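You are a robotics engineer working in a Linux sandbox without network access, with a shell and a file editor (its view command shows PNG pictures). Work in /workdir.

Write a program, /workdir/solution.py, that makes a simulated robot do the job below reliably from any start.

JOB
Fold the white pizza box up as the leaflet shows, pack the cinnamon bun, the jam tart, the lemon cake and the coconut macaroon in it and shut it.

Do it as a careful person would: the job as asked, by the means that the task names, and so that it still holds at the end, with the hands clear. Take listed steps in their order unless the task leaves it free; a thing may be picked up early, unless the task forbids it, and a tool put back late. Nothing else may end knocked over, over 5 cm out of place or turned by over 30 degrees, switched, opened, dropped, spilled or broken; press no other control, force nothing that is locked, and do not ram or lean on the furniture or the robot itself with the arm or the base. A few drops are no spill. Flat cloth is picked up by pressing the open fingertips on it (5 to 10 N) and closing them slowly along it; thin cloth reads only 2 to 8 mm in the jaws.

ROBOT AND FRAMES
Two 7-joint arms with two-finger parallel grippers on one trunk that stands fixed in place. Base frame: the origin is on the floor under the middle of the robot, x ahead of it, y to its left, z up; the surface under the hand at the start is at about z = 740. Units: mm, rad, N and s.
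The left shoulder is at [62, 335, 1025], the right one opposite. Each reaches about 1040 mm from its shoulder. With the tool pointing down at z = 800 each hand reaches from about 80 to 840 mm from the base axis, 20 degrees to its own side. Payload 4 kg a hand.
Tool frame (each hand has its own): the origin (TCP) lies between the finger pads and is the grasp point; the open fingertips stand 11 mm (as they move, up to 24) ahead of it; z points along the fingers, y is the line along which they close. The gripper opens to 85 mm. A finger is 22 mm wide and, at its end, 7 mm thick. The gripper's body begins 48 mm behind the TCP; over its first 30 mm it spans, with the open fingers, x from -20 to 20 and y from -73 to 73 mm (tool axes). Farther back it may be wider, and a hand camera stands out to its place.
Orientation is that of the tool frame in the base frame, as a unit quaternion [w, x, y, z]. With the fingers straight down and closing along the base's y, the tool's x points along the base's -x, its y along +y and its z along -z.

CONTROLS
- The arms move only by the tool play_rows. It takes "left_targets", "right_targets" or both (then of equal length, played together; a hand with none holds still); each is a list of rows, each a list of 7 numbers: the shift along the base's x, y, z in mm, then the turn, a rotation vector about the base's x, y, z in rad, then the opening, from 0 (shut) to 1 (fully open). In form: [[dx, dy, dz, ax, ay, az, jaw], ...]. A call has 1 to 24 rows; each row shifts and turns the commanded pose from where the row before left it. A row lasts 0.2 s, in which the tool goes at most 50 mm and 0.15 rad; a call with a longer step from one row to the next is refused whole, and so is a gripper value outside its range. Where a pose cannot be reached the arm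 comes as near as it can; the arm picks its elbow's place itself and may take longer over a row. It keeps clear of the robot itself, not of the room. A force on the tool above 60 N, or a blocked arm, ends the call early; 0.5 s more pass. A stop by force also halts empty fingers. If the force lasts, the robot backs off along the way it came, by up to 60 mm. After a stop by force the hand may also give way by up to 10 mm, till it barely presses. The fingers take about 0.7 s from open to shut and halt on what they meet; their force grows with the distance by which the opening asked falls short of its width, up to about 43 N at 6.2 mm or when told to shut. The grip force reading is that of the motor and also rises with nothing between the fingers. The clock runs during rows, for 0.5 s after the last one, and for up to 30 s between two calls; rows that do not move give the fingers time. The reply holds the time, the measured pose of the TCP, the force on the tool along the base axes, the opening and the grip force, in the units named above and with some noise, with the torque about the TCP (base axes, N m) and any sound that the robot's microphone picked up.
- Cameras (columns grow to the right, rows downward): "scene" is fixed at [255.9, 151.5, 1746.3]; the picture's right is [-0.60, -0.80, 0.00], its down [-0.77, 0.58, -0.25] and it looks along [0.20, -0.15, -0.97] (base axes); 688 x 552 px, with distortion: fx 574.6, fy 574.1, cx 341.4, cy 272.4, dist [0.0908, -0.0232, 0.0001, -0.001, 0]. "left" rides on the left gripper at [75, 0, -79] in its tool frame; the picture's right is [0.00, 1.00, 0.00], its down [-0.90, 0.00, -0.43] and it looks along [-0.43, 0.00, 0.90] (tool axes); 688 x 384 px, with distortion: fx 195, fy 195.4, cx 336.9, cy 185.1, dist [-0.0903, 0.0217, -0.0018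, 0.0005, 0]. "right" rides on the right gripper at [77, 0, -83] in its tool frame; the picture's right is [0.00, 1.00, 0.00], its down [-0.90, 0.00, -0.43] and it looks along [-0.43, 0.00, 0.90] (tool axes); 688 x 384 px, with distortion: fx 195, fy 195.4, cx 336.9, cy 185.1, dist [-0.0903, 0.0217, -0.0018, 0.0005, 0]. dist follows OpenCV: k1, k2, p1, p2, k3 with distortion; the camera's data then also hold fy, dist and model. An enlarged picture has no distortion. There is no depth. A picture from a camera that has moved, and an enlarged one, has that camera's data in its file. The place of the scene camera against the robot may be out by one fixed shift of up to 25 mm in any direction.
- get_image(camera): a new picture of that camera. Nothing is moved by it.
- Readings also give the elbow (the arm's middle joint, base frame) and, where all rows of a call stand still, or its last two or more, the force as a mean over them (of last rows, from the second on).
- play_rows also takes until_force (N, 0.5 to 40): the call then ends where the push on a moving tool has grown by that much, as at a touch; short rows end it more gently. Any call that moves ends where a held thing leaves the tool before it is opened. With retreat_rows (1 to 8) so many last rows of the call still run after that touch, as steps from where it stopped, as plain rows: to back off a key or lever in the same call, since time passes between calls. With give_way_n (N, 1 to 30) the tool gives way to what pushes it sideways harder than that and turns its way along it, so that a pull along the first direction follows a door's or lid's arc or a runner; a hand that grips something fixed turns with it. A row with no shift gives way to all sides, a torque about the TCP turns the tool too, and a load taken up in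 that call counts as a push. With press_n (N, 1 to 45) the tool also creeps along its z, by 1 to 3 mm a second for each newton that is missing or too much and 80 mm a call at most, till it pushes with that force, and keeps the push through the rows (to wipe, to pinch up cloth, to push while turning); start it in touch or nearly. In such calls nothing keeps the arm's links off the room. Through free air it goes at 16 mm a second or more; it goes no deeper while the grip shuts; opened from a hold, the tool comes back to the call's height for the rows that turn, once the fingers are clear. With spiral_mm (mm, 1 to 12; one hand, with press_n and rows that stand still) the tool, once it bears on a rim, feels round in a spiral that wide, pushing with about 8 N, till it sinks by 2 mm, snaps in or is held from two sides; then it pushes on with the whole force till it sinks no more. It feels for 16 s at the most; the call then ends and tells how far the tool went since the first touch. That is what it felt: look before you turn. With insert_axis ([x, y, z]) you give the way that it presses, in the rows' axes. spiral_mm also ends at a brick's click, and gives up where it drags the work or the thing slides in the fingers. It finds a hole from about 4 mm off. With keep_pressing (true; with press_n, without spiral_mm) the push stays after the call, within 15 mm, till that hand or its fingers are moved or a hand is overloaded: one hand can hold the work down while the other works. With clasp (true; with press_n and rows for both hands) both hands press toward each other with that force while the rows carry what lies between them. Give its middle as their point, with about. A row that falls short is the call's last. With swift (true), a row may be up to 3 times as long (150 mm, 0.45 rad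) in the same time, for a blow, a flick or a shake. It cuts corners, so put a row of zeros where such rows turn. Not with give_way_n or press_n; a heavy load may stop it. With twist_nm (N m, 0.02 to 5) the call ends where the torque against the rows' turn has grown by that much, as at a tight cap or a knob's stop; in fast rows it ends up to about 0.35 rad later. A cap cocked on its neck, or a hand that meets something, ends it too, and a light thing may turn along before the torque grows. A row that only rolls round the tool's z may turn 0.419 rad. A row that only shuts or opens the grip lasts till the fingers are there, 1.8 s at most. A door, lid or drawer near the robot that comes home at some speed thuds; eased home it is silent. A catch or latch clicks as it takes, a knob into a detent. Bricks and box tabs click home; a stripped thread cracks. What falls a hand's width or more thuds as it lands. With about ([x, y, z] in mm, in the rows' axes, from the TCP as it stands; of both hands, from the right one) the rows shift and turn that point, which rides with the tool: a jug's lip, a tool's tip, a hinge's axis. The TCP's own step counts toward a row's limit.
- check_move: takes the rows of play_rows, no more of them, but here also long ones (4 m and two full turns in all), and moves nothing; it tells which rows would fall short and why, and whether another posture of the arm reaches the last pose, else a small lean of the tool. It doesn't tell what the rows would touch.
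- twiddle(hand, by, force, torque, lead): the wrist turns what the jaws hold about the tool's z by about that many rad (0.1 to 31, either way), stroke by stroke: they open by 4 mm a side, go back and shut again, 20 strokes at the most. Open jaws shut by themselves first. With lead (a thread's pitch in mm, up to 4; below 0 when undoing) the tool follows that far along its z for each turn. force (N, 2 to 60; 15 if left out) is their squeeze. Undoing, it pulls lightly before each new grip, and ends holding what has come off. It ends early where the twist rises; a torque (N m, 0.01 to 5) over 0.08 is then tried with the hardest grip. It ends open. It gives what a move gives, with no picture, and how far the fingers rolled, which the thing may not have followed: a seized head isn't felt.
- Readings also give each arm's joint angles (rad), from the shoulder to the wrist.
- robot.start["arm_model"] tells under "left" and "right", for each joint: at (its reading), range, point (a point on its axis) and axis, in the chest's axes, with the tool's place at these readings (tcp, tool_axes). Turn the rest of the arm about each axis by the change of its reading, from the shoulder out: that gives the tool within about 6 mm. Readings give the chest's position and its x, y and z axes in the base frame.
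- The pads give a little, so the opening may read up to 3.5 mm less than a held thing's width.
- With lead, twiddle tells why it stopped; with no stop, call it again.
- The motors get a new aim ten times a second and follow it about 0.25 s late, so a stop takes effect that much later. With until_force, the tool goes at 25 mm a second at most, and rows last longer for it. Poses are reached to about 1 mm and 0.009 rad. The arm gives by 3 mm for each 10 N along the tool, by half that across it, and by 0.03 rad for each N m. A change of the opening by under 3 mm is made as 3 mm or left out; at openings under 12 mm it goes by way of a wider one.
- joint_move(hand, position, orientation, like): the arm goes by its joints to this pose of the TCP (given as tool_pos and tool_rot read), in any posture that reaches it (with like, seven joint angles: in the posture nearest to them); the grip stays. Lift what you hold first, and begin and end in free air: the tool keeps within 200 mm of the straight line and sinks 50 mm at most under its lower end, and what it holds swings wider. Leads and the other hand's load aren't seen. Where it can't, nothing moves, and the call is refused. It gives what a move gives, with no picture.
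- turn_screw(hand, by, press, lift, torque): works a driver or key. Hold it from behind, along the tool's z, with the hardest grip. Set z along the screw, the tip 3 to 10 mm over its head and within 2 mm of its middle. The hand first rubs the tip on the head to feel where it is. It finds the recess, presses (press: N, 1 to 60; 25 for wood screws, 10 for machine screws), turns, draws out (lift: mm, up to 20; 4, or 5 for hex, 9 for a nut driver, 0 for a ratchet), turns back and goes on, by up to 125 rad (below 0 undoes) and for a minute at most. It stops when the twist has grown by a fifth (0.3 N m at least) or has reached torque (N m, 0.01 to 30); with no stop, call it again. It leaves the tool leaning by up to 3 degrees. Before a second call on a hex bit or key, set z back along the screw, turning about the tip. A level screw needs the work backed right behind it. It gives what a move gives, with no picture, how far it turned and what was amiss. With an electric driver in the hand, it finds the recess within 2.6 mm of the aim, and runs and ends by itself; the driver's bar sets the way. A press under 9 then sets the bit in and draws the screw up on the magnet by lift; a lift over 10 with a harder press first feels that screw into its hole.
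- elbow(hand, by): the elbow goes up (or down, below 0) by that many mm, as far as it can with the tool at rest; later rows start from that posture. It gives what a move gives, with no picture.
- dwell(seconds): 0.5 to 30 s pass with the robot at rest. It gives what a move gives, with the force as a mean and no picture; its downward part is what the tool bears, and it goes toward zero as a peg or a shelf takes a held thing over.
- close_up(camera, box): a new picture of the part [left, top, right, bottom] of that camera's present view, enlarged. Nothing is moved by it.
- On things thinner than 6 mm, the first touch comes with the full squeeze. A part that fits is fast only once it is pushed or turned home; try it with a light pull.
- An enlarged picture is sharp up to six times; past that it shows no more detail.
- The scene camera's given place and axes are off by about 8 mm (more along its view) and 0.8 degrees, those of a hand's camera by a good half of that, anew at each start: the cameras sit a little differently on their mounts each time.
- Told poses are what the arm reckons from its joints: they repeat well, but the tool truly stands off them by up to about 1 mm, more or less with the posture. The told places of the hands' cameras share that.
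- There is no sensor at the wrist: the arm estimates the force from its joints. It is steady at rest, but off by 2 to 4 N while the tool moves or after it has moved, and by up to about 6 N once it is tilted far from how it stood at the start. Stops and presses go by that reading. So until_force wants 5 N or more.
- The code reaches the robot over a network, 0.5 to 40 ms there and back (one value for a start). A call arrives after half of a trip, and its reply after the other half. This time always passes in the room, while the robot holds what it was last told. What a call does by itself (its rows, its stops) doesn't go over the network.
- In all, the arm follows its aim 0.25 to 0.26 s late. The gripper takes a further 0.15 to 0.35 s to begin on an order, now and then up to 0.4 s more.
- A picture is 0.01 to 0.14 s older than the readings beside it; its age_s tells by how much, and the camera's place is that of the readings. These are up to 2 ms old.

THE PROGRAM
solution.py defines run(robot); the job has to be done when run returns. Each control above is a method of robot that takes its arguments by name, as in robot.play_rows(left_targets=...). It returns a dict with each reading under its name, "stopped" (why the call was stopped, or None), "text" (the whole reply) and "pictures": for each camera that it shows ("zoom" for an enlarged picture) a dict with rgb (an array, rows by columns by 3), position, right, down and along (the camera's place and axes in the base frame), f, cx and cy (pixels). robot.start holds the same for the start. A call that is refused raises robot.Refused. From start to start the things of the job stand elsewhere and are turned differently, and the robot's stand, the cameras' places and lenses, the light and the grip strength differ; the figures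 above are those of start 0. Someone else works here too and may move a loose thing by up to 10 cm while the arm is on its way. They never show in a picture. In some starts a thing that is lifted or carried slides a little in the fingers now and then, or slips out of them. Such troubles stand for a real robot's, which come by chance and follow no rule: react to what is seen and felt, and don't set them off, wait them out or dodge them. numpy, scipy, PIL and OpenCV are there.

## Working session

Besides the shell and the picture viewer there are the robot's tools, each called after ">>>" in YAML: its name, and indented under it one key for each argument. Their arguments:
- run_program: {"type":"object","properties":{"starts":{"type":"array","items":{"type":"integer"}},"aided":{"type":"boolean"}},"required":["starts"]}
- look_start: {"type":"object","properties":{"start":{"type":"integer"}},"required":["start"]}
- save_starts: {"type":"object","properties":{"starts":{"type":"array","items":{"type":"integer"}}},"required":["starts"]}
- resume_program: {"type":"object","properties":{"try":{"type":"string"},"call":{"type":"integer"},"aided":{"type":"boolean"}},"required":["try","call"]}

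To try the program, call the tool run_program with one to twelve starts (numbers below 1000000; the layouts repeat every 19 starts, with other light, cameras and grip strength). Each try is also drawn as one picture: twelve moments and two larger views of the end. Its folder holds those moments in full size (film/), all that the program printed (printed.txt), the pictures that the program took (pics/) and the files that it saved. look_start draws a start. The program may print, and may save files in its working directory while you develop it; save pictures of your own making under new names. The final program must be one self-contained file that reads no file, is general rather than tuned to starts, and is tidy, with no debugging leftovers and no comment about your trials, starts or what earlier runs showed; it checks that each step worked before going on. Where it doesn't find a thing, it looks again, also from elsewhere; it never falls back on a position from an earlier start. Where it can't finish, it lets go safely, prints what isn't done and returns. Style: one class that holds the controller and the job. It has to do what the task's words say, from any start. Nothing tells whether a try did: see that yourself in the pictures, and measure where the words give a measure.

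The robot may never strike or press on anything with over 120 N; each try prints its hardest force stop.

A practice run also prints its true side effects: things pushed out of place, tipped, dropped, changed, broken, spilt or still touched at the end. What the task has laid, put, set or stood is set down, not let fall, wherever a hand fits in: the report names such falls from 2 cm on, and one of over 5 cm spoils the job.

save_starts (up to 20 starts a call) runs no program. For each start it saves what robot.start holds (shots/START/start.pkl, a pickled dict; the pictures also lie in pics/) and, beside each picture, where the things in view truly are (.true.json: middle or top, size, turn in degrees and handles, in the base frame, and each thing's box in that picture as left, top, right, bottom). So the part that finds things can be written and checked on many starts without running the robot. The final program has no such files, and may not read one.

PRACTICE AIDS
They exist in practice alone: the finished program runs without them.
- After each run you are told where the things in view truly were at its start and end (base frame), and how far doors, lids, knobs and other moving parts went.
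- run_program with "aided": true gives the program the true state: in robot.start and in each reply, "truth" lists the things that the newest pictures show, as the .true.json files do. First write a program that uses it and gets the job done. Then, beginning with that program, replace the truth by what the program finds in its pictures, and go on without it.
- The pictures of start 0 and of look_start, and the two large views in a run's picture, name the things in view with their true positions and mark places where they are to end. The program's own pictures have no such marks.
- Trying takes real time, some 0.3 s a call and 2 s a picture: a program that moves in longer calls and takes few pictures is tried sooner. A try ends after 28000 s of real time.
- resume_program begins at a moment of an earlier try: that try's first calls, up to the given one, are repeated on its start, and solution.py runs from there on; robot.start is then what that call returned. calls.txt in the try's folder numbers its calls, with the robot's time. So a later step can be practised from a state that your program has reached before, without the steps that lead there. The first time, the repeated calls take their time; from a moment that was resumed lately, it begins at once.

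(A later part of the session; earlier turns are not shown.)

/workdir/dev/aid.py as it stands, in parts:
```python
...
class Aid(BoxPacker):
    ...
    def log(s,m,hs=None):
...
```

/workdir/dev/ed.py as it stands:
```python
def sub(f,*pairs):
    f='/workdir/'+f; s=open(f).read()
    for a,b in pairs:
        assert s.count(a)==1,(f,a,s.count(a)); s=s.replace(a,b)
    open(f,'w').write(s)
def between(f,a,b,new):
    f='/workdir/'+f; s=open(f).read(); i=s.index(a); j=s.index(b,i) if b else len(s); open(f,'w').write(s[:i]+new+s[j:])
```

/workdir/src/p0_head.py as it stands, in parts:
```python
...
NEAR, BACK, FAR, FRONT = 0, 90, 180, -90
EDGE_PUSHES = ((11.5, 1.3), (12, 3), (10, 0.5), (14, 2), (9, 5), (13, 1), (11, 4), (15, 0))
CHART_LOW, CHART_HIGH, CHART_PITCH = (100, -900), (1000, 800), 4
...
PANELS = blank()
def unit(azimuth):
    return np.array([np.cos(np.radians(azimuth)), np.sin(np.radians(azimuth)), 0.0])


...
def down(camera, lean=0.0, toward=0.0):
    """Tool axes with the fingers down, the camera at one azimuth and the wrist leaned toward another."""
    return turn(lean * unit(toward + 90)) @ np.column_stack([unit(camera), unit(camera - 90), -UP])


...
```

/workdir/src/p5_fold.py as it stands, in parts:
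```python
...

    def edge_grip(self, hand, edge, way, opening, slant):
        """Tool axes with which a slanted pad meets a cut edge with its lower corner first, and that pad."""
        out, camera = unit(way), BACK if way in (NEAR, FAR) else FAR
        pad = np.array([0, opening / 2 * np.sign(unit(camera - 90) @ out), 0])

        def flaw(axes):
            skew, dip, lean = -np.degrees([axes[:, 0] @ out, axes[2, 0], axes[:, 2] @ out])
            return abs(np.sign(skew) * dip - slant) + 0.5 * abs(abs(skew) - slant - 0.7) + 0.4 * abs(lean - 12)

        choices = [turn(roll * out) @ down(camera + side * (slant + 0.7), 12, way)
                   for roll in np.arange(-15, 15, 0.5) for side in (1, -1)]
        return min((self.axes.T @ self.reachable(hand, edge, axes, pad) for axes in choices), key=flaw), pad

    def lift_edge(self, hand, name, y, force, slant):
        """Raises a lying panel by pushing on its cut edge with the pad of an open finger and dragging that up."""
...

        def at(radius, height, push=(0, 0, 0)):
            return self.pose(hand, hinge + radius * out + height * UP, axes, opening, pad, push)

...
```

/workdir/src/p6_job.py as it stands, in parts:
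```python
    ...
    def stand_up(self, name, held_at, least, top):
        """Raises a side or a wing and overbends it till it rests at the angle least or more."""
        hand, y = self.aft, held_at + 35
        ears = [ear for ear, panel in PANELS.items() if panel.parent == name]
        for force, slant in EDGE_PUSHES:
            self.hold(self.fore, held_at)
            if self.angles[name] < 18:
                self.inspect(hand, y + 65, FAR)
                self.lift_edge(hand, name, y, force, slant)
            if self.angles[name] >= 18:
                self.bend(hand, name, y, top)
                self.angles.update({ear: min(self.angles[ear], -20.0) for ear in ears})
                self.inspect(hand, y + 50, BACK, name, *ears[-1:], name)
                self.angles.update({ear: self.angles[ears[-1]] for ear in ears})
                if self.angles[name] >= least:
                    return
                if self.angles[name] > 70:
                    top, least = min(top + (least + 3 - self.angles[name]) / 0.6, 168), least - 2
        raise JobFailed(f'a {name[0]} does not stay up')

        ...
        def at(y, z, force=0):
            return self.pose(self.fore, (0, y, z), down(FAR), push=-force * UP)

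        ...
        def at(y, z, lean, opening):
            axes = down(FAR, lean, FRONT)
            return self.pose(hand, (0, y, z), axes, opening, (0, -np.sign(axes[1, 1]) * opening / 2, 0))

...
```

View /tmp/a.png

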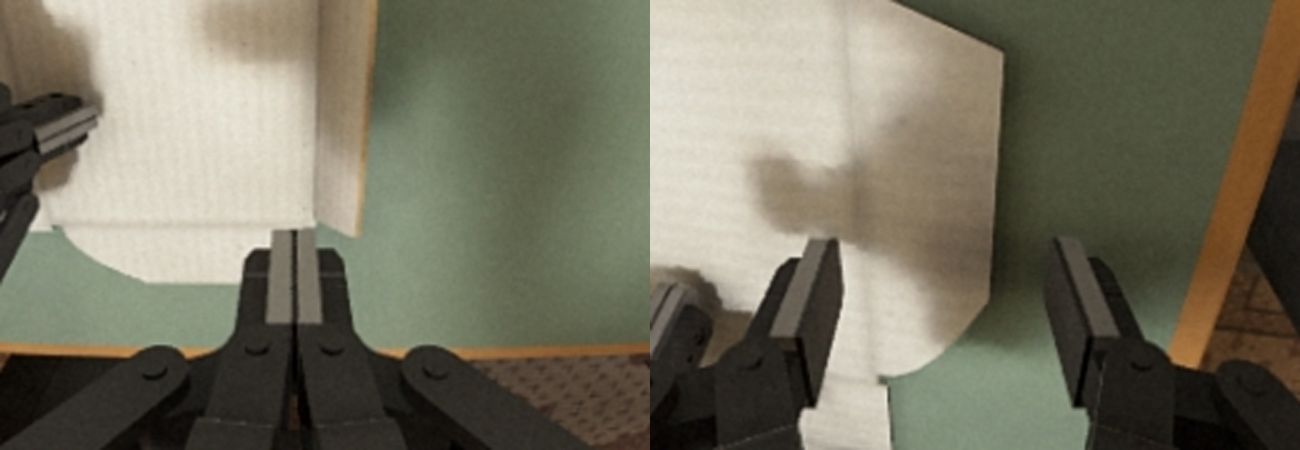

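```bash
cd /workdir && cat > /tmp/e.py <<'E'
import sys; sys.path.insert(0,'dev')
from ed import *
between('src/p5_fold.py',"    def edge_grip(","        def at(radius, height, push=(0, 0, 0)):",'''    def lift_edge(self, hand, name, y, force, lean):
        """Raises a lying panel by pushing on its cut edge with the pad of an open finger and dragging that up."""
        panel = PANELS[name]
        out, opening = unit(panel.way), 66
        hinge = np.array([panel.hinge[0], y, 0])
        axes = down(BACK if panel.way in (NEAR, FAR) else FAR, lean, panel.way)
        pad = np.array([0, opening / 2 * np.sign(axes[:, 1] @ out), 0])

''')
sub('src/p0_head.py',("((11.5, 1.3), (12, 3), (10, 0.5), (14, 2), (9, 5), (13, 1), (11, 4), (15, 0))","((11.5, 5.5), (10, 5), (13, 6), (9, 4.5), (12, 8), (14, 5), (11, 10), (8, 4))"))
t=open('src/p6_job.py').read().replace('force, slant','force, lean'); open('src/p6_job.py','w').write(t)
E
python3 /tmp/e.py; cat > dev/front.py <<'E'
import glob,re,sys
for f in sorted(sum([glob.glob(f'/workdir/runs/{a}/log.txt') for a in sys.argv[1:]],[])):
    t=open(f).read()
    if '== fold_front' not in t: continue
    t=t.split('== fold_front')[1].split('== ')[0]; A={'WT':0,'IW':0,'FW':0}; o=''; n=0
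    for l in t.split('\n'):
        if ' see ' in l: continue
        for k,v in re.findall(r' (WT|IW|FW)(-?\d+)',l): A[k]=int(v)
        w=l.split()
        if len(w)>1 and w[1] in('scoop','hoist','over','down','hook','deep','squeezed','cage'):
            if w[1]=='over': o=re.sub(r' ov\S+$','',o)
            o+=f" {w[1][:2]}{A['WT']}/{A['IW']}"
        if len(w)>1 and w[1]=='press': o+=' p' if n==0 else 'p'; n+=1
        if 'click' in l: o+='!'
    print(f.split('/')[3].replace('_start',':'),o)
E
python3 dev/front.py '048_*' '059_*'
```

```text
048:18  sc13/41 ho-1/-2 ov46/67 do60/67 ho33/38 de78/90 sq69/111 ca66/114 pppppp ca74/106pppppp!
048:45  sc14/37 ho-2/0 ov60/46 do76/46 ho43/25 de97/60 sq93/68 ca77/92 ca71/110! pp
048:47  sc14/38 ho-2/0 ov67/53 do73/59 ho41/31 de97/62 sq90/73 ca71/103! pp
048:49  sc13/38 ho-2/-1 ov70/41 do80/44 ho48/23 de98/59 sq96/64 ca78/91 ca74/97 pppppp ca77/104!pp
048:60  sc11/41 ho-4/2 ov62/51 do73/54 ho42/29 de97/59 sq93/68 ca75/95 ca70/110! pp
048:61  sc11/40 ho-4/2 ov54/64 do61/68 ho34/38 de77/85 sq70/110 ca68/112 pp!pp
048:67  sc18/33 ho1/-3 ov61/41 do80/41 ho47/20 de97/59 sq95/65 ca78/90 ca71/109 p!pp
048:70  sc12/39 ho-2/0 ov60/46 do77/46 ho44/24 de97/59 sq95/65 ca85/80 ca80/87 ho55/45 de85/78 sq74/98 ca69/109! pp
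048:72  sc19/35 ho1/-1 ov77/33 do91/40 ho52/21 de96/61 sq92/68 ca84/81 ca80/87 ho56/47 de89/72! sq81/99 ca81/99 p
048:74  sc14/39 ho0/-3 ov71/50 do73/54 ho42/29 de98/58 sq96/64 ca74/98 ca80/101! pp
059:45  sc11/41 ho-2/1 ov57/48 do76/48 ho43/25 de97/63 sq75/105 ca80/101! pp
059:73  sc14/35 ho0/-3 ov46/65 do52/73 ho28/41 de53/108 sq58/120 ca58/120 ppppppp
059:76  sc14/38 ho-2/2 ov64/46 do79/48 ho45/26 de97/60 sq92/69 ca73/107! pp
059:77  sc10/42 ho-4/3 ov60/54 do68/61 ho38/33 de91/70 sq80/88 ca70/110 ppp!pp
059:78  sc11/41 ho-4/2 ov57/53 do69/53 ho39/29 de96/62 sq94/66 ca71/109! pp
059:81  sc10/44 ho-4/3 ov55/54 do72/54 ho41/28 de98/59 sq94/66 ca74/97 ca69/109! pp
059:82  sc14/38 ho-2/1 ov71/43 do79/48 ho45/26 de98/58 sq88/75 ca70/108! pp
059:88  sc11/40 ho-4/2 ov66/46 do75/52 ho42/26 de97/59 sq94/67 ca72/100! ca80/100 p
059:90  sc18/33 ho1/-2 ov71/36 do85/39 ho49/20 de98/58 sq94/66 ca73/98 ca69/109! pp
059:94  sc11/44 ho-1/-1 ov62/62 do67/65 ho37/36 de87/77 sq70/110 ca72/108 ppp!pp
```

```bash
cd /workdir && ls && ls dev src && wc -l src/*.py && cat src/p6_job.py
```

```text
dev
pics
runs
shots
solution.py
src
src_035
src_045b
start0
dev:
aid.py
common.py
e1.py
ed.py
fin.py
final.py
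fitc.py
front.py
geo.py
lg.py
lib.py
lift.py
mk.sh
mock.py
mockx.py
ops.py
ops2.py
r1.py
r2.py
rec.py
show.py
sol.py
sweep.py
sweep2.py
t1.py
t10.py
t11.py
t12.py
t13.py
t14.py
t15.py
t2.py
t3.py
t4.py
t5.py
t6.py
t7.py
t8.py
t9.py
tints.npy

src:
p0_head.py
p1_model.py
p2_arm.py
p3_eye.py
p4_look.py
p5_fold.py
p6_job.py
  133 src/p0_head.py
   48 src/p1_model.py
  169 src/p2_arm.py
  241 src/p3_eye.py
  118 src/p4_look.py
  226 src/p5_fold.py
  533 src/p6_job.py
 1468 total
    # ---------------------------------------------------------------- the leaflet's steps

    def side_needs(self, side):
        """The spaces (x, y, radius) that raising a side needs, and the spots that the hands' wrists have to reach."""
        spaces = [(side * 145, y, 20) for y in (-20, 30)] + [(-185, 5, 20)] * (side < 0)
        return spaces, [(self.aft, side * 140, 0)] * 3

    def tray_needs(self):
        spaces = [(x, y, 20) for x in (-115, 115) for y in (-115, 115)] + [(-150, y, 15) for y in (-140, -60, 60)]
        reaches = [(self.aft, -100, 125), (self.aft, 100, 125), (self.fore, -80, -125), (self.fore, 0, -45),
                   (self.fore, 0, -190)]
        return spaces + [(0, -205, 25), (-60, -185, 20), (60, -185, 20)], reaches

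    def latch_needs(self):
        spaces = [(x, y, 20) for x in (-60, 60) for y in (-120, -185)]
        return spaces, [(self.fore, -45, -80)] + [(self.aft, -70, -200)] * 5

    def lid_needs(self):
        spaces = [(140, 200, 15), (-175, 200, 20), (-150, 260, 15), (0, 345, 25), (0, -120, 20), (80, -100, 20),
                  (-80, -100, 20), (-150, -60, 15), (-150, 60, 15)]
        return spaces, [(self.fore, 0, 20), (self.aft, 0, 330), (self.aft, 0, 82)] + [
            (self.aft, side * 128, 200) for side in (1, -1)] * 3

    def stand_up(self, name, held_at, least, top):
        """Raises a side or a wing and overbends it till it rests at the angle least or more."""
        hand, y = self.aft, held_at + 35
        ears = [ear for ear, panel in PANELS.items() if panel.parent == name]
        for force, lean in EDGE_PUSHES:
            self.hold(self.fore, held_at)
            if self.angles[name] < 18:
                self.inspect(hand, y + 65, FAR)
                self.lift_edge(hand, name, y, force, lean)
            if self.angles[name] >= 18:
                self.bend(hand, name, y, top)
                self.angles.update({ear: min(self.angles[ear], -20.0) for ear in ears})
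                self.inspect(hand, y + 50, BACK, name, *ears[-1:], name)
                self.angles.update({ear: self.angles[ears[-1]] for ear in ears})
                if self.angles[name] >= least:
                    return
                if self.angles[name] > 70:
                    top, least = min(top + (least + 3 - self.angles[name]) / 0.6, 168), least - 2
        raise JobFailed(f'a {name[0]} does not stay up')

    def fold_sides(self):
        """Raises the handier side, draws the box by it to a good place and raises the other one."""
        def trouble(side):
            spot = self.origin + self.axes @ (side * 140, 0, 0)
            span = np.linalg.norm((spot - SHOULDER[self.aft])[:2])
            wound = abs(twist(self.aft, spot, self.axes @ down(BACK)))
            lack = max(self.lack(self.box[None], *space)[0] for space in self.side_needs(side)[0])
            return 4 * lack + abs(span - np.clip(span, 320, 620)) + 2 * max(wound - 150, 0)

        first = min((1, -1), key=trouble)
        self.stand_up(('side', first), -30, 86, 158)
        target = self.best_place([(1, *self.side_needs(-first)), (1, *self.tray_needs()), (0.1, *self.lid_needs())])
        if self.burden is not None:
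            self.pull_free(first, target)
        self.slide_box(self.aft, (first * 76.5, 20), BACK, 0, target)
        self.stand_up(('side', -first), -30, 86, 158)
        self.let_go()

    def fold_ears(self):
        for kind, hand, holder, end, least, top in (('back ear', self.aft, self.fore, 1, 87, 171),
                                                    ('front ear', self.fore, self.aft, -1, 78, 157)):
            for name in ((kind, 1), (kind, -1)):
                for attempt in range(5):
                    self.hold(holder, -30 * end)
                    self.inspect(hand, 70 * end, 90 * end, name, ('side', name[1]))
                    if self.angles[name] >= least - attempt:
                        break
                    self.turn_ear(hand, name, top + 4 * attempt)
                    self.angles[name] = least + 5
                else:
                    raise JobFailed(f'a {kind} does not stay turned in')

    def take_end(self, hand, name, holder, held_at):
        """Lifts the panel at one end of the blank far enough to pinch it, and pinches it."""
        for force, lean in EDGE_PUSHES:
            self.hold(holder, held_at)
            self.inspect(hand, PANELS[name].hinge[1], FAR, *[name] * bool(self.angles[name]))
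            if self.angles[name] < 17:
                self.lift_edge(hand, name, PANELS[name].hinge[1], force, lean)
            if self.angles[name] >= 17:
                (self.scoop if self.angles[name] < 48 else self.pinch_from_above)(hand, name)
                if self.holds(hand) and self.state[hand + '_opening'] < 2 * CARD:
                    return
                self.grip(hand, 36)
        raise JobFailed('an end of the blank cannot be lifted')

    def raise_front(self):
        hand = self.fore
        for _ in range(3):
            self.take_end(hand, 'inner', self.aft, 30)
            if self.haul(hand, *[self.end_pose(hand, 'inner', chain, max(30 - chain / 2, 0))
                                 for chain in range(5, 96, 10)], step=10):
                self.log('hoist', [hand])
                self.wait(4)
                self.move(hand, *[self.end_pose(hand, 'inner', chain, 90 - chain) for chain in (85, 75, 65)], step=10)
                self.grip(hand, 60)
                self.move(hand, self.pose(hand, (0, -135, 115), down(FAR), 60), step=15)
                self.angles.update(front=52.0, inner=12.0)
            self.inspect(hand, -120, FAR, 'front', 'inner', height=150)
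            if self.angles['front'] > 12:
                return
        raise JobFailed('the front wall does not come up')

    def crease_inner(self):
        """Pushes the front wall upright and the inner wall over the ears, near the top so that both creases take."""
        def at(y, z, force=0):
            return self.pose(self.fore, (0, y, z), down(FAR), push=-force * UP)

        def over(angle):
            along, under = slope(FRONT, 90 + angle)
            point = (0, -88, 50.6) + 21 * along + CARD / 2 * under
            return self.pose(self.fore, point, down(FAR), push=-min(angle, 13) * under)

        for _ in range(3):
            self.hold(self.aft, 30)
            outside = self.outline('front', 'inner')[:, 1].min() - 18
            sweep = [(-93 - 52 * c, max(53 * s - 2, 4))
                     for c, s, _ in map(unit, np.linspace(min(self.angles['front'], 55), 55, 3))]
            self.move(self.fore, at(outside, 115), at(outside, sweep[0][1]), step=25)
            self.move(self.fore, *[at(y, z) for y, z in sweep + [(-95, 48)]], step=10)
            self.move(self.fore, *map(over, (0, 15, 30, 45, 60, 75, 85)), step=6)
            self.log('over', [self.fore])
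            self.move(self.fore, at(-45, 55, 5), at(-43, 45, 5), at(-46, 38, 6), step=6)
            self.log('down', [self.fore])
            self.wait(5)
            self.move(self.fore, at(-46, 58), at(-70, 80), at(-100, 90), at(-130, 110), step=15)
            self.angles.update(front=52.0, top=47.0, inner=25.0)
            self.inspect(self.fore, -120, FAR, 'front', 'inner')
            if self.angles['front'] + self.angles['top'] + self.angles['inner'] > 95:
                return
        raise JobFailed('the inner wall does not take its crease')

    def roll_inner(self):
        """With one finger against the front wall, hooks the inner wall down with the other and squeezes."""
        hand = self.fore

        def at(y, z, lean, opening):
            axes = down(FAR, lean, FRONT)
            return self.pose(hand, (0, y, z), axes, opening, (0, -np.sign(axes[1, 1]) * opening / 2, 0))

        self.move(hand, *[at(-185, 100, 0, 85)] * 3, at(-150, 60, 55, 85), at(-135, 36, 55, 85), step=30)
        self.move(hand, at(-107, 35, 55, 85), at(-95, 42, 55, 85), at(-82, 44, 55, 85), step=8)
        self.move(hand, *[at(-82, 44, 55, opening) for opening in (77, 69, 61, 53, 46, 46)])
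        self.log('hook', [hand])
        path = []
        for dip, height in ((-30, 44), (-15, 41), (0, 38), (15, 35), (30, 32), (45, 32), (55, 29), (63, 26)):
            c, s, _ = unit(dip)
            y, z = 2.7 + 36 * c + 1.5 * s, 57 - 36 * s + 1.5 * c - height
            path.append(at(-82, height - 2, max(0, azimuth_of((y, z))), np.hypot(y, z)))
        for part in (path[:3], path[3:6], path[6:]):
            self.move(hand, *part, step=3, swing=4.5)
            self.log('roll', [hand])
        self.move(hand, at(-83, 12, 0, 20), step=4)
        self.log('deep', [hand])
        for y, opening in ((-83, 16), (-83, 12), (-82, 8)):
            self.move(hand, *[at(y, 12, 0, opening)] * 3)
        self.log('squeezed', [hand])

    def clamp_front(self):
        """Squeezes the double wall beside its middle. Tells whether its two layers lie together."""
        def at(x, z):
            return self.pose(self.fore, (x, -78.4, z), down(FAR), 24)

        for start, end in ((at(0, 12), at(-45, 13)), (at(-45, 13), at(-45, 24))):
            self.move(self.fore, start, start, start, end, step=10)
            self.grip(self.fore, 6)
            self.log('cage', [self.fore])
            if self.state[self.fore + '_opening'] < 14:
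                return True
        return False

    def press_tabs(self):
        """Presses on the top of the clamped double wall till the tabs click into their slots."""
        def at(y, z, force=0):
            return self.pose(self.aft, (45, y, z), down(BACK, 35, BACK), push=-force * UP)

        self.let_go()
        self.move(self.aft, at(-20, 80), at(-84, 70), step=15)
        clamp = self.aim[self.fore]
        for force, drag in ((15, 0), (25, 0), (32, 0), (38, 10), (42, 20), (45, 30), (47, 40)):
            latched = self.clicks > 0
            dragging = clamp._replace(place=clamp.place + self.give(self.fore, clamp.place, -drag * UP))
            self.play({self.aft: [at(-84, 58, force)], self.fore: [dragging]}, step=3)
            self.log('press')
            if latched:
                break
        self.wait(3)
        self.play({self.aft: [at(-84, 60), at(-84, 70), at(20, 90)], self.fore: [clamp]}, step=15)
        self.move(self.aft, self.pose(self.aft, (0, 200, 150), down(BACK)))

    def fold_front(self):
        """Rolls the front wall over the ears and latches it, then draws the box to a good place for the lid."""
        hand, wall = self.fore, (0, -78.4)
        self.raise_front()
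        self.crease_inner()
        sprung = dict(self.angles, front=54.0, top=55.0, inner=50.0)
        upright = dict(self.angles, front=89.5, top=93.0, inner=86.0)
        upright.update({(kind, side): 90.0 for kind in ('side', 'front ear') for side in (1, -1)})
        self.clicks = 0
        for _ in range(4):
            if self.angles['front'] < 68:
                self.hold(self.aft, 30)
                self.roll_inner()
            else:
                self.slide_box(hand, wall, FAR, 5, self.best_place([(1, *self.latch_needs())]))
                self.straddle(hand, wall, down(FAR))
                self.grip(hand, 5)
            if self.clamp_front():
                self.press_tabs()
            self.grip(hand, 50)
            if self.clicks:
                self.inspect(hand, -60, FAR, states=[upright])
                self.slide_box(hand, wall, FAR, 5, self.best_place([(1, *self.lid_needs())]))
                return
            self.inspect(hand, -60, FAR, 'front', states=[upright, sprung])
        raise JobFailed('the tabs do not click into their slots')

    def hoist_lid(self, up, back_down):
        """Takes the lid by its flap and swings it up and down again, through pairs of lid angle and lean."""
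        hand = self.aft
        for _ in range(3):
            self.take_end(hand, 'flap', self.fore, 168)
            self.angles['flap'] = max(self.angles['flap'], 60.0)
            self.hold(self.fore, -20)
            if self.haul(hand, *[self.end_pose(hand, 'flap', *pair) for pair in up], step=20):
                self.log('hoist')
                self.wait(3)
                if self.haul(hand, *[self.end_pose(hand, 'flap', *pair) for pair in back_down], step=20):
                    return
            self.grip(hand, 40)
            self.inspect(hand, 330, FAR, 'back', 'flap', height=280)
        raise JobFailed('the lid keeps slipping out of the fingers')

    def fold_back(self):
        """Creases the back wall by standing the lid up, lays the lid down again and creases its flap."""
        hand = self.aft
        for _ in range(2):
            self.hoist_lid([(chain, max(30 - chain, 0)) for chain in range(5, 91, 5)],
                           [(chain, 0) for chain in range(85, -1, -5)])
            self.move(hand, self.end_pose(hand, 'flap', 0, -20), step=5)
            self.log('flap')
            self.wait(4)
            self.move(hand, *[self.end_pose(hand, 'flap', 0, 20)] * 2)
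            self.angles['flap'] = 70.0
            self.hold(self.fore, 168)
            self.grip(hand, 30)
            self.move(hand, self.pose(hand, (0, 310, 75), down(FAR, 20, BACK), 30), step=20)
            self.angles['flap'] = 62.0
            self.inspect(hand, 280, FAR, 'flap')
            if self.angles['flap'] > 48:
                return
        raise JobFailed('the flap does not take its crease')

    def lid_pose(self, back, lid, radius):
        """Shut fingers behind the lid, so far from its hinge, with the back wall and the lid at these angles."""
        along, under = slope(BACK, back + lid)
        point = (0, 81.6, CARD / 2) + 49 * slope(BACK, back)[0] + radius * along + under * (0, 9, 3)
        return self.pose(self.aft, point, down(FAR, 20, BACK))

    def fold_lid(self):
        """Folds the wings, raises the lid again and creases its hinge."""
        hand, axes = self.aft, down(FAR, 20, BACK)
        for side in (1, -1):
            self.stand_up(('wing', side), 168, 89, 158)
        for top in (60, 75, 85):
            self.hoist_lid(*[[(chain, max(20 - 0.8 * chain, -30)) for chain in chains]
                             for chains in (range(5, top + 1, 5), range(top, 24, -5))])
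            self.grip(hand, 50)
            self.angles['back'] = 12.0
            self.inspect(hand, 280, FAR, 'back', height=210)
            if self.outline('lid')[:, 2].max() < 24:
                continue
            self.move(hand, self.pose(hand, (0, 330, 170), axes), self.pose(hand, (0, 315, 16), axes))
            self.move(hand, *[self.pose(hand, (0, 85, -25) + 202 * slope(BACK, back)[0], axes)
                              for back in (12, 20, 30, 40, 50, 60)],
                      *[self.lid_pose(back, lid, 140) for back, lid in ((70, 0), (80, 0), (90, 0), (90, 25))], step=20)
            self.log('creased', [hand])
            self.wait(5)
            self.move(hand, *[self.lid_pose(back, 0, 140) for back in (90, 75, 60, 45, 35)],
                      self.pose(hand, (0, 300, 130), axes), self.pose(hand, (0, 300, 220), axes), step=20)
            self.angles.update(back=44.0, lid=8.0)
            self.inspect(hand, 230, FAR, 'back', 'lid', height=250)
            if self.angles['back'] > 25:
                self.let_go()
                self.retire(hand)
                return
        raise JobFailed('the lid does not stay up')

    # ---------------------------------------------------------------- packing

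    def way_to(self, point, axes, opening):
        """The left hand's way to a point, over the box's walls and round its raised lid."""
        start = self.tip('left')
        start[2] = max(start[2], 74)
        stops = [start, point]
        line = np.linspace(start, point, 20)
        if np.any((abs(line[:, 0]) < 150) & (abs(line[:, 1] - 190) < 90) & (line[:, 2] < 225)):
            outer = max(start[0], point[0], key=abs)
            x = outer if abs(outer) > 165 else -165
            stops[1:1] = [(x, *start[1:]), (x, *point[1:])]
        return [self.risen('left', 74)] + [self.pose('left', stop, axes, opening) for stop in stops[1:]]

    def look_down_on(self, place, height, camera, opening):
        """A view from the left camera straight above a place of the base frame."""
        x, y, _ = self.local(place) - 75 * unit(camera)
        self.move('left', *self.way_to((x, y, height), down(camera), opening))
        return self.picture('left')

    def pinpoint(self, pastry, place, least=0.7):
        """Looks closely at the place where a pastry seems to be. Returns its exact place, or None."""
        for _ in range(3):
            near_box = np.abs(self.local(place)[:2]).max() < 90
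            view = self.look_down_on(place, 80, FAR if near_box else self.camera_for(pastry), pastry.width + 12)
            guess, (place, score) = place, self.spot_pastry(self.zoomed(view, place), pastry, place, 35)
            self.seen(pastry, place, score, 'close')
            if score < least:
                return None
            if np.linalg.norm(place - guess) < 14:
                break
        return place

    def find_pastry(self, pastry, near):
        """Looks for a pastry from above a likely place, then from elsewhere."""
        packed = [self.pastries[other] for other in PASTRIES[:PASTRIES.index(pastry)]]
        shun = []
        for x, y in (near[:2] + (30, 0), (540, 240), (680, 200), self.box[:2] + (30, 0), (420, 200), (560, 60),
                     near[:2], self.box[:2] - (60, 0)):
            middle = np.array([x, y, TABLE])
            view = self.look_down_on(middle, 235, FAR, 85)
            for other in PASTRIES[PASTRIES.index(pastry) + 1:]:
                place, score = self.spot_pastry(view, other, middle, 260)
                if score > 0.62:
                    self.pastries[other] = place
            place, score = self.spot_pastry(view, pastry, middle, 260, packed + shun)
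            self.seen(pastry, place, score, 'wide')
            if score > 0.45:
                exact = self.pinpoint(pastry, place)
                if exact is not None:
                    return exact
                shun = shun[-2:] + [place]
        raise JobFailed(f'the {pastry.name} is not to be seen')

    @staticmethod
    def camera_for(pastry):
        """The camera's azimuth with which the jaws lie along the box's diagonal at a pastry's place."""
        return 225 if np.prod(pastry.place) > 0 else 135

    def grip_axes(self, pastry, spot):
        """The tool axes with which the open fingers best clear the box and the other pastries."""
        others = [self.local(place)[:2] for other, place in self.pastries.items() if other != pastry]
        half = pastry.width / 2 + 6

        def clearance(camera):
            across, along = unit(camera)[:2], unit(camera + 90)[:2]
            tips, knuckles = (np.array([spot[:2] + x * across + side * y * along for x in (-10, 0, 10)
                                        for side in (1, -1) for y in (half, half + thickness)])
                              for thickness in (14, 26))
            beyond = np.abs(knuckles).max(1) - 78
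            gaps = [np.min(beyond if np.abs(spot[:2]).max() > 78 else -beyond) - 3]
            gaps += [np.linalg.norm(tips - other, axis=1).min() - 25 for other in others]
            return sum(min(gap, 6) for gap in gaps) - 0.01 * abs(camera - self.camera_for(pastry))

        return down(max(range(90, 271, 15), key=clearance))

    def carries(self):
        """Whether the left hand feels the slight push of a pastry between its fingers."""
        return np.mean([self.wait(0.5)['left_finger_force'] for _ in range(5)]) > 0.2

    def pick(self, pastry, place):
        """Feels down to what a pastry stands on and takes it gently. Tells whether it is in the fingers."""
        hand, spot = 'left', self.local(place)
        axes, wide, tight = self.grip_axes(pastry, spot), pastry.width + 12, pastry.width - SQUEEZE

        def at(z, opening):
            return self.pose(hand, (*spot[:2], z), axes, opening)

        self.move(hand, at(80, wide), at(58, wide), step=25)
        now, score = self.spot_pastry(self.zoomed(self.picture(hand), place), pastry, place, 25)
        self.seen(pastry, now, score, 'hover')
        if score < 0.45 or np.linalg.norm(now - place) > 14:
            return False
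        self.move(hand, at(-4, wide), step=4, until_force=6)
        ground = self.tip(hand)[2]
        self.log('touch', [hand])
        if ground > 16:
            return False
        low = at(max(ground, 0) + 2, tight)
        self.move(hand, low._replace(opening=wide))
        self.grip(hand, tight)
        self.log('grip ' + pastry.name, [hand])
        self.move(hand, at(ground + 10, tight), step=4)
        if self.carries():
            return True
        self.move(hand, low, step=4)
        self.grip(hand, wide)
        return False

    def lower(self, spot, axes):
        """Lowers the left hand's pastry at a spot. Tells whether nothing was in the way."""
        def at(z):
            return self.pose('left', (*spot[:2], z), axes, self.aim['left'].opening)

        clear = self.move('left', at(70), at(24), step=10, until_force=10)
        if clear:
            self.move('left', at(CARD + 1), step=2.5, until_force=5)
        return clear

    def set_down(self, pastry, source):
        """Carries the held pastry to its place, or else back to its source. Tells whether it got to its place."""
        hand, axes = 'left', down(self.camera_for(pastry))

        def carry_to(spot):
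            self.move(hand, *self.way_to((*spot[:2], 74), axes, self.aim[hand].opening), step=25, swing=6)

        carry_to(pastry.place)
        self.settle([self.picture(hand)])
        arrived = self.lower(pastry.place, axes)
        if not arrived and self.carries():
            carry_to(self.local(source))
            self.lower(self.local(source), axes)
        self.log('placed', [hand])
        x, y, z = self.tip(hand)
        self.move(hand, *[self.pose(hand, (x, y, z + 1), axes, pastry.width + 5)] * 6)
        self.move(hand, self.risen(hand, 74), step=15)
        return arrived

    def pack(self, pastry, near):
        """Puts one pastry in its place. Returns where it was found."""
        to_come = np.array([other.place for other in PASTRIES[PASTRIES.index(pastry) + 1:]]).reshape(-1, 2)
        found, now = [], None
        for _ in range(6):
            found.append(self.find_pastry(pastry, near) if now is None else now)
            arrived = self.pick(pastry, found[-1]) and self.set_down(pastry, found[-1])
            near, now = self.measured('left').place, None
            if arrived:
                now = self.pinpoint(pastry, self.origin + self.axes @ (*pastry.place, 22), least=0.55)
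            if now is not None:
                self.pastries[pastry], spot = now, self.local(now)[:2]
                if np.abs(spot).max() < 40 and np.all(np.linalg.norm(to_come - spot, axis=1) > 49):
                    return found[0]
        raise JobFailed(f'the {pastry.name} does not get into its place')

    def pack_all(self):
        self.retire('right')
        near = np.array([510.0, 240.0])
        for pastry in PASTRIES:
            near = self.pack(pastry, near)

    # ---------------------------------------------------------------- shutting

    def close_lid(self, tuck):
        """One hand swings the lid over and presses it home while the other tucks the flap in, so deep."""
        fore, aft = self.fore, self.aft

        def finger(y, z, lean):
            return self.pose(fore, (0, y, z), down(FRONT, lean, FRONT), pad=(-11, 0, 0))

        def astride(gap, lean=None, opening=None):
            along, under = slope(FRONT, gap)
            point = (0, 81.6, 50.5) + 70 * along - CARD / 2 * under
            _, y, z = point - (0, 84, 27)
            axes = down(FAR, azimuth_of((-y, z)) if lean is None else lean, BACK)
            opening = min(85, np.hypot(y, z)) if opening is None else opening
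            return self.pose(aft, point, axes, opening, (0, -np.sign(axes[1, 1]) * opening / 2, 0))

        self.move(fore, finger(-105, 90, 35), finger(-105, 38, 35), finger(-83, 38, 35), step=25)
        self.move(aft, *[self.pose(aft, (0, 300, z), down(FAR, 20, BACK)) for z in (230, 110)])
        self.move(aft, *[self.lid_pose(*stage) for stage in (
            (35, 0, 140), (45, 5, 135), (55, 8, 125), (70, 5, 120), (80, 5, 120), (90, 5, 120), (90, 15, 115))],
            step=20)
        if self.move(aft, *[self.lid_pose(90, *stage) for stage in ((30, 100), (45, 85), (66, 72))], until_force=20):
            self.log('push')
            self.move(aft, *[astride(24, 20, opening) for opening in np.linspace(0, 85, 12)], astride(24), step=10)
            self.move(fore, finger(-110, 38, 35), finger(-112, 72, 8), step=15)
            self.move(fore, finger(-95, 70, 8), finger(-82, 63, 8), finger(tuck - 82, 57, 8), step=5)
            self.log('tuck')
            entered = self.move(aft, astride(18), astride(11), step=4, until_force=20)
            self.log('in')
            self.move(fore, finger(-100, 60, 8), finger(-150, 90, 8), step=15)
            if entered:
                self.move(aft, astride(5), astride(0), step=4, until_force=20)
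                self.log('down', [aft])
                self.wait(6)
        here = self.aim[aft]
        self.move(aft, *[here._replace(place=here.place + self.axes @ away)
                         for away in ((0, 10, 5), (0, 60, 80), (0, 160, 150))], step=12)
        self.retire(aft)

    def shut(self):
        self.retire(self.aft)
        self.inspect(self.fore, -60, FAR, 'back')
        for tuck in (15, 19, 17):
            self.close_lid(tuck)
            states = [dict(self.angles, back=back, lid=lid, flap=flap)
                      for back, lid, flap in ((88.0, 92.0, 88.0), (85.0, 75.0, 70.0), (55.0, 50.0, 64.0))]
            self.wait(10)
            self.inspect(self.fore, -110, FAR, 'lid', 'back', height=170, states=states)
            if abs(self.angles['back'] + self.angles['lid'] - 180) < 5:
                self.retire(self.fore)
                self.log('end', [])
                return
        raise JobFailed('the lid does not stay shut')

    # ---------------------------------------------------------------- the job

    def back_out(self):
        """Lets go of everything and lifts both hands."""
        self.let_go()
        for hand in SHOULDER:
            if self.holds(hand):
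                self.grip(hand, min(self.state[hand + '_opening'] + 25, 85))
        self.play({hand: [self.risen(hand, 240)] for hand in SHOULDER}, step=20)

    def work(self):
        steps = {'find the blank': self.survey, 'raise the sides': self.fold_sides, 'turn the ears in': self.fold_ears,
                 'latch the front wall': self.fold_front, 'crease the back wall and the flap': self.fold_back,
                 'fold the wings and raise the lid': self.fold_lid, 'pack the pastries': self.pack_all,
                 'shut the box': self.shut}
        for number, step in enumerate(steps.values()):
            try:
                step()
            except (JobFailed, self.robot.Refused) as trouble:
                self.back_out()
                print(f'Stopped: {trouble}. Not done: {", ".join(list(steps)[number:])}.')
                return
        print('The box is folded, packed and shut.')


def run(robot):
    BoxPacker(robot).work()
```

```bash
cd /workdir && cat src/p0_head.py src/p1_model.py && cat dev/front.py && python3 dev/front.py '059_*'
```

```text
"""Fold a flat pizza box, pack four pastries in it and shut it.

Lengths are in mm, angles in degrees and forces in N. Most places are given in the box frame:
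its origin is on the table under the middle of the box's floor, y points to the lid, z up and
x to the robot's side. It is left-handed where the lid lies to the robot's left.
"""
import re
import time
from collections import namedtuple

import cv2
import numpy as np
from scipy import ndimage
from scipy.signal import fftconvolve
from scipy.spatial.transform import Rotation

TABLE = 740.0
CARD = 3.0
UP = np.array([0.0, 0.0, 1.0])
SHOULDER = {'left': np.array([62.0, 335.0, 1025.0]), 'right': np.array([62.0, -335.0, 1025.0])}
WRIST = 310.0
REACH = (255.0, 700.0)
LONGEST_LEAD = 29.0
NEAR, BACK, FAR, FRONT = 0, 90, 180, -90
EDGE_PUSHES = ((11.5, 5.5), (10, 5), (13, 6), (9, 4.5), (12, 8), (14, 5), (11, 10), (8, 4))
CHART_LOW, CHART_HIGH, CHART_PITCH = (100, -900), (1000, 800), 4

Pose = namedtuple('Pose', 'place axes opening')
Panel = namedtuple('Panel', 'parent hinge way length outline')
Edges = namedtuple('Edges', 'numbers pixels along across fluted darkens')
Pastry = namedtuple('Pastry', 'name width radius tint leeway specks place')

SQUEEZE = 4.5
PALEST_BOARD = (0.14, 0.23)
PASTRIES = (Pastry('cinnamon bun', 51, 25.0, (0.20, 0.26), 0.10, 0, (-28, 29)),
            Pastry('jam tart', 50, 20.0, (0.47, -0.20), 0.18, 0, (28, -27)),
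            Pastry('lemon cake', 48, 24.0, (0.0, 0.42), 0.14, 0, (28, 29)),
            Pastry('coconut macaroon', 47, 22.5, (-0.03, -0.05), 0.09, 1, (-28, -27)))


class JobFailed(Exception):
    pass


def both_halves(half):
    return half + [(-x, y) for x, y in reversed(half)]


def blank():
    """The panels of the flat blank: each hangs on its parent and points from its hinge along way."""
    panels = {
        'floor': Panel(None, None, None, None, both_halves([(76.5, -81.7), (76.5, 81.6)])),
        'front': Panel('floor', (0, -81.7), FRONT, 49.1, both_halves([(78, -130.8), (78, -81.7)])),
        'top': Panel('front', (0, -130.8), FRONT, 6.6, both_halves([(73.7, -137.4), (73.7, -130.8)])),
        'inner': Panel('top', (0, -137.4), FRONT, 46.9, both_halves(
            [(25, -184.3), (26.5, -187.4), (57.5, -187.4), (59, -184.3), (70.8, -184.3), (73.5, -137.4)])),
        'back': Panel('floor', (0, 81.6), BACK, 49.0, both_halves([(76.5, 81.6), (76.5, 130.6)])),
        'lid': Panel('back', (0, 130.6), BACK, 152.8, both_halves([(72.1, 130.6), (72.1, 283.4)])),
        'flap': Panel('lid', (0, 283.4), BACK, 41.6, both_halves([(67.3, 283.4), (55.7, 325)]))}
    for side, way in ((1, NEAR), (-1, FAR)):
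        def mirrored(outline):
            return [(side * x, y) for x, y in outline][::side]
        panels['side', side] = Panel('floor', (side * 76.5, 0), way, 49.3, mirrored(
            [(76.5, -78.2), (125.8, -78.2), (125.8, 78.2), (76.5, 78.2)]))
        panels['front ear', side] = Panel(('side', side), (side * 102, -78.2), FRONT, 60.0, mirrored(
            [(80, -138.2), (113.7, -138.2), (123.7, -118.5), (123.7, -78.2), (80, -78.2)]))
        panels['back ear', side] = Panel(('side', side), (side * 102, 78.2), BACK, 56.1, mirrored(
            [(80, 78.2), (123.8, 78.2), (123.8, 114.9), (113.7, 134.3), (80, 134.3)]))
        panels['wing', side] = Panel('lid', (side * 72.1, 207), way, 41.5, mirrored(
            [(72.1, 137), (81, 138.5), (89, 144), (97, 152), (106, 166), (113.6, 182), (113.6, 261),
             (72.1, 277.3)]))
    return panels


PANELS = blank()


def unit(azimuth):
    return np.array([np.cos(np.radians(azimuth)), np.sin(np.radians(azimuth)), 0.0])


def azimuth_of(vector):
    return np.degrees(np.arctan2(vector[1], vector[0]))


def at_most(vector, length):
    return vector * length / max(np.linalg.norm(vector), length)


def turn(vector):
    """The rotation matrix of a rotation vector in degrees."""
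    return cv2.Rodrigues(np.radians(np.asarray(vector, float)))[0]


def down(camera, lean=0.0, toward=0.0):
    """Tool axes with the fingers down, the camera at one azimuth and the wrist leaned toward another."""
    return turn(lean * unit(toward + 90)) @ np.column_stack([unit(camera), unit(camera - 90), -UP])


def lookout(hand, ahead=0.0, aside=0.0, outward=0.0):
    """A pose high over the hand's own half of the table."""
    side = np.sign(SHOULDER[hand][1])
    return Pose(np.array([430 + ahead, (280 + aside) * side, TABLE + 290]), down(outward * side), 0.0)


def twist(hand, place, axes):
    """How far the camera is turned from pointing away from the shoulder."""
    return azimuth_of(axes[:, 0]) - azimuth_of(place - SHOULDER[hand])


def tip_length(opening):
    """How far the fingertips stand ahead of the TCP."""
    return np.sqrt(57.5 ** 2 - (opening / 2 - 5.7) ** 2) - 33.0


def slope(way, angle):
    """Direction and outer normal of a panel that pointed along way and is raised by angle."""
    c, s, _ = unit(angle)
    return unit(way) * c + UP * s, unit(way) * s - UP * c


def folded(angles):
    """For each panel the rotation and shift that take it from the flat blank to its folded place."""
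    places = {'floor': (np.eye(3), np.zeros(3))}
    for name, panel in PANELS.items():
        if panel.parent:
            rotation, shift = places[panel.parent]
            own = turn(angles[name] * unit(panel.way - 90))
            hinge = np.array([*panel.hinge, CARD / 2])
            places[name] = rotation @ own, shift + rotation @ (hinge - own @ hinge)
    return places


def inside(outline, points):
    """Which of the plane's points lie in the polygon."""
    x, y = points[..., 0], points[..., 1]
    odd = np.zeros(x.shape, bool)
    for (x0, y0), (x1, y1) in zip(outline, outline[1:] + outline[:1]):
        if y0 != y1:
            odd ^= ((y0 > y) != (y1 > y)) & (x < x0 + (y - y0) * (x1 - x0) / (y1 - y0))
    return odd


def edge_spots():
    """Spots along the panels' edges: panel, place, outward direction, neighbouring panel and whether it's a crease."""
    spots = []
    outlines = [panel.outline for panel in PANELS.values()]
    for number, corners in enumerate(map(np.array, outlines)):
        for start, end in zip(corners, np.roll(corners, -1, 0)):
            count = int(np.linalg.norm(end - start) / 4)
            out = unit(azimuth_of(end - start) - 90)
            for index in range(count):
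                place = np.append(start + (end - start) * (index + 0.5) / count, CARD / 2)
                mate = next((n for n, outline in enumerate(outlines) if inside(outline, place + 4.5 * out)), number)
                crease = bool(inside(outlines[mate], place + 0.5 * out))
                if not crease or index % 2:
                    spots.append((number, place, out, mate, crease))
    return [np.array(column) for column in zip(*spots)]


EDGE_PANEL, EDGE_PLACE, EDGE_OUT, EDGE_MATE, EDGE_CREASE = edge_spots()


def sample(image, pixels):
    """The image's values at pixel places (column, row), blended between pixels."""
    flat = np.ascontiguousarray(pixels, np.float32).reshape(len(pixels), -1, 2)
    values = cv2.remap(image, flat, None, cv2.INTER_LINEAR, borderMode=cv2.BORDER_REPLICATE)
    return values.reshape(pixels.shape[:-1] + image.shape[2:])


def tints(rgb):
    """How much redder than green and how much greener than blue colours are, whatever their brightness."""
    return -np.diff(np.log(rgb + 12), axis=-1)


def level_grid(low, high, pitch, height):
    """Points of the base frame on a level plane, indexed by x and y."""
    x, y = np.meshgrid(np.arange(low[0], high[0], pitch), np.arange(low[1], high[1], pitch), indexing='ij')
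    return np.stack([x, y, np.full(x.shape, TABLE + height)], -1)


import glob,re,sys
for f in sorted(sum([glob.glob(f'/workdir/runs/{a}/log.txt') for a in sys.argv[1:]],[])):
    t=open(f).read()
    if '== fold_front' not in t: continue
    t=t.split('== fold_front')[1].split('== ')[0]; A={'WT':0,'IW':0,'FW':0}; o=''; n=0
    for l in t.split('\n'):
        if ' see ' in l: continue
        for k,v in re.findall(r' (WT|IW|FW)(-?\d+)',l): A[k]=int(v)
        w=l.split()
        if len(w)>1 and w[1] in('scoop','hoist','over','down','hook','deep','squeezed','cage'):
            if w[1]=='over': o=re.sub(r' ov\S+$','',o)
            o+=f" {w[1][:2]}{A['WT']}/{A['IW']}"
        if len(w)>1 and w[1]=='press': o+=' p' if n==0 else 'p'; n+=1
        if 'click' in l: o+='!'
    print(f.split('/')[3].replace('_start',':'),o)
059:45  sc11/41 ho-2/1 ov57/48 do76/48 ho43/25 de97/63 sq75/105 ca80/101! pp
059:73  sc14/35 ho0/-3 ov46/65 do52/73 ho28/41 de53/108 sq58/120 ca58/120 ppppppp
059:76  sc14/38 ho-2/2 ov64/46 do79/48 ho45/26 de97/60 sq92/69 ca73/107! pp
059:77  sc10/42 ho-4/3 ov60/54 do68/61 ho38/33 de91/70 sq80/88 ca70/110 ppp!pp
059:78  sc11/41 ho-4/2 ov57/53 do69/53 ho39/29 de96/62 sq94/66 ca71/109! pp
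059:81  sc10/44 ho-4/3 ov55/54 do72/54 ho41/28 de98/59 sq94/66 ca74/97 ca69/109! pp
059:82  sc14/38 ho-2/1 ov71/43 do79/48 ho45/26 de98/58 sq88/75 ca70/108! pp
059:88  sc11/40 ho-4/2 ov66/46 do75/52 ho42/26 de97/59 sq94/67 ca72/100! ca80/100 p
059:90  sc18/33 ho1/-2 ov71/36 do85/39 ho49/20 de98/58 sq94/66 ca73/98 ca69/109! pp
059:94  sc11/44 ho-1/-1 ov62/62 do67/65 ho37/36 de87/77 sq70/110 ca72/108 ppp!pp
```

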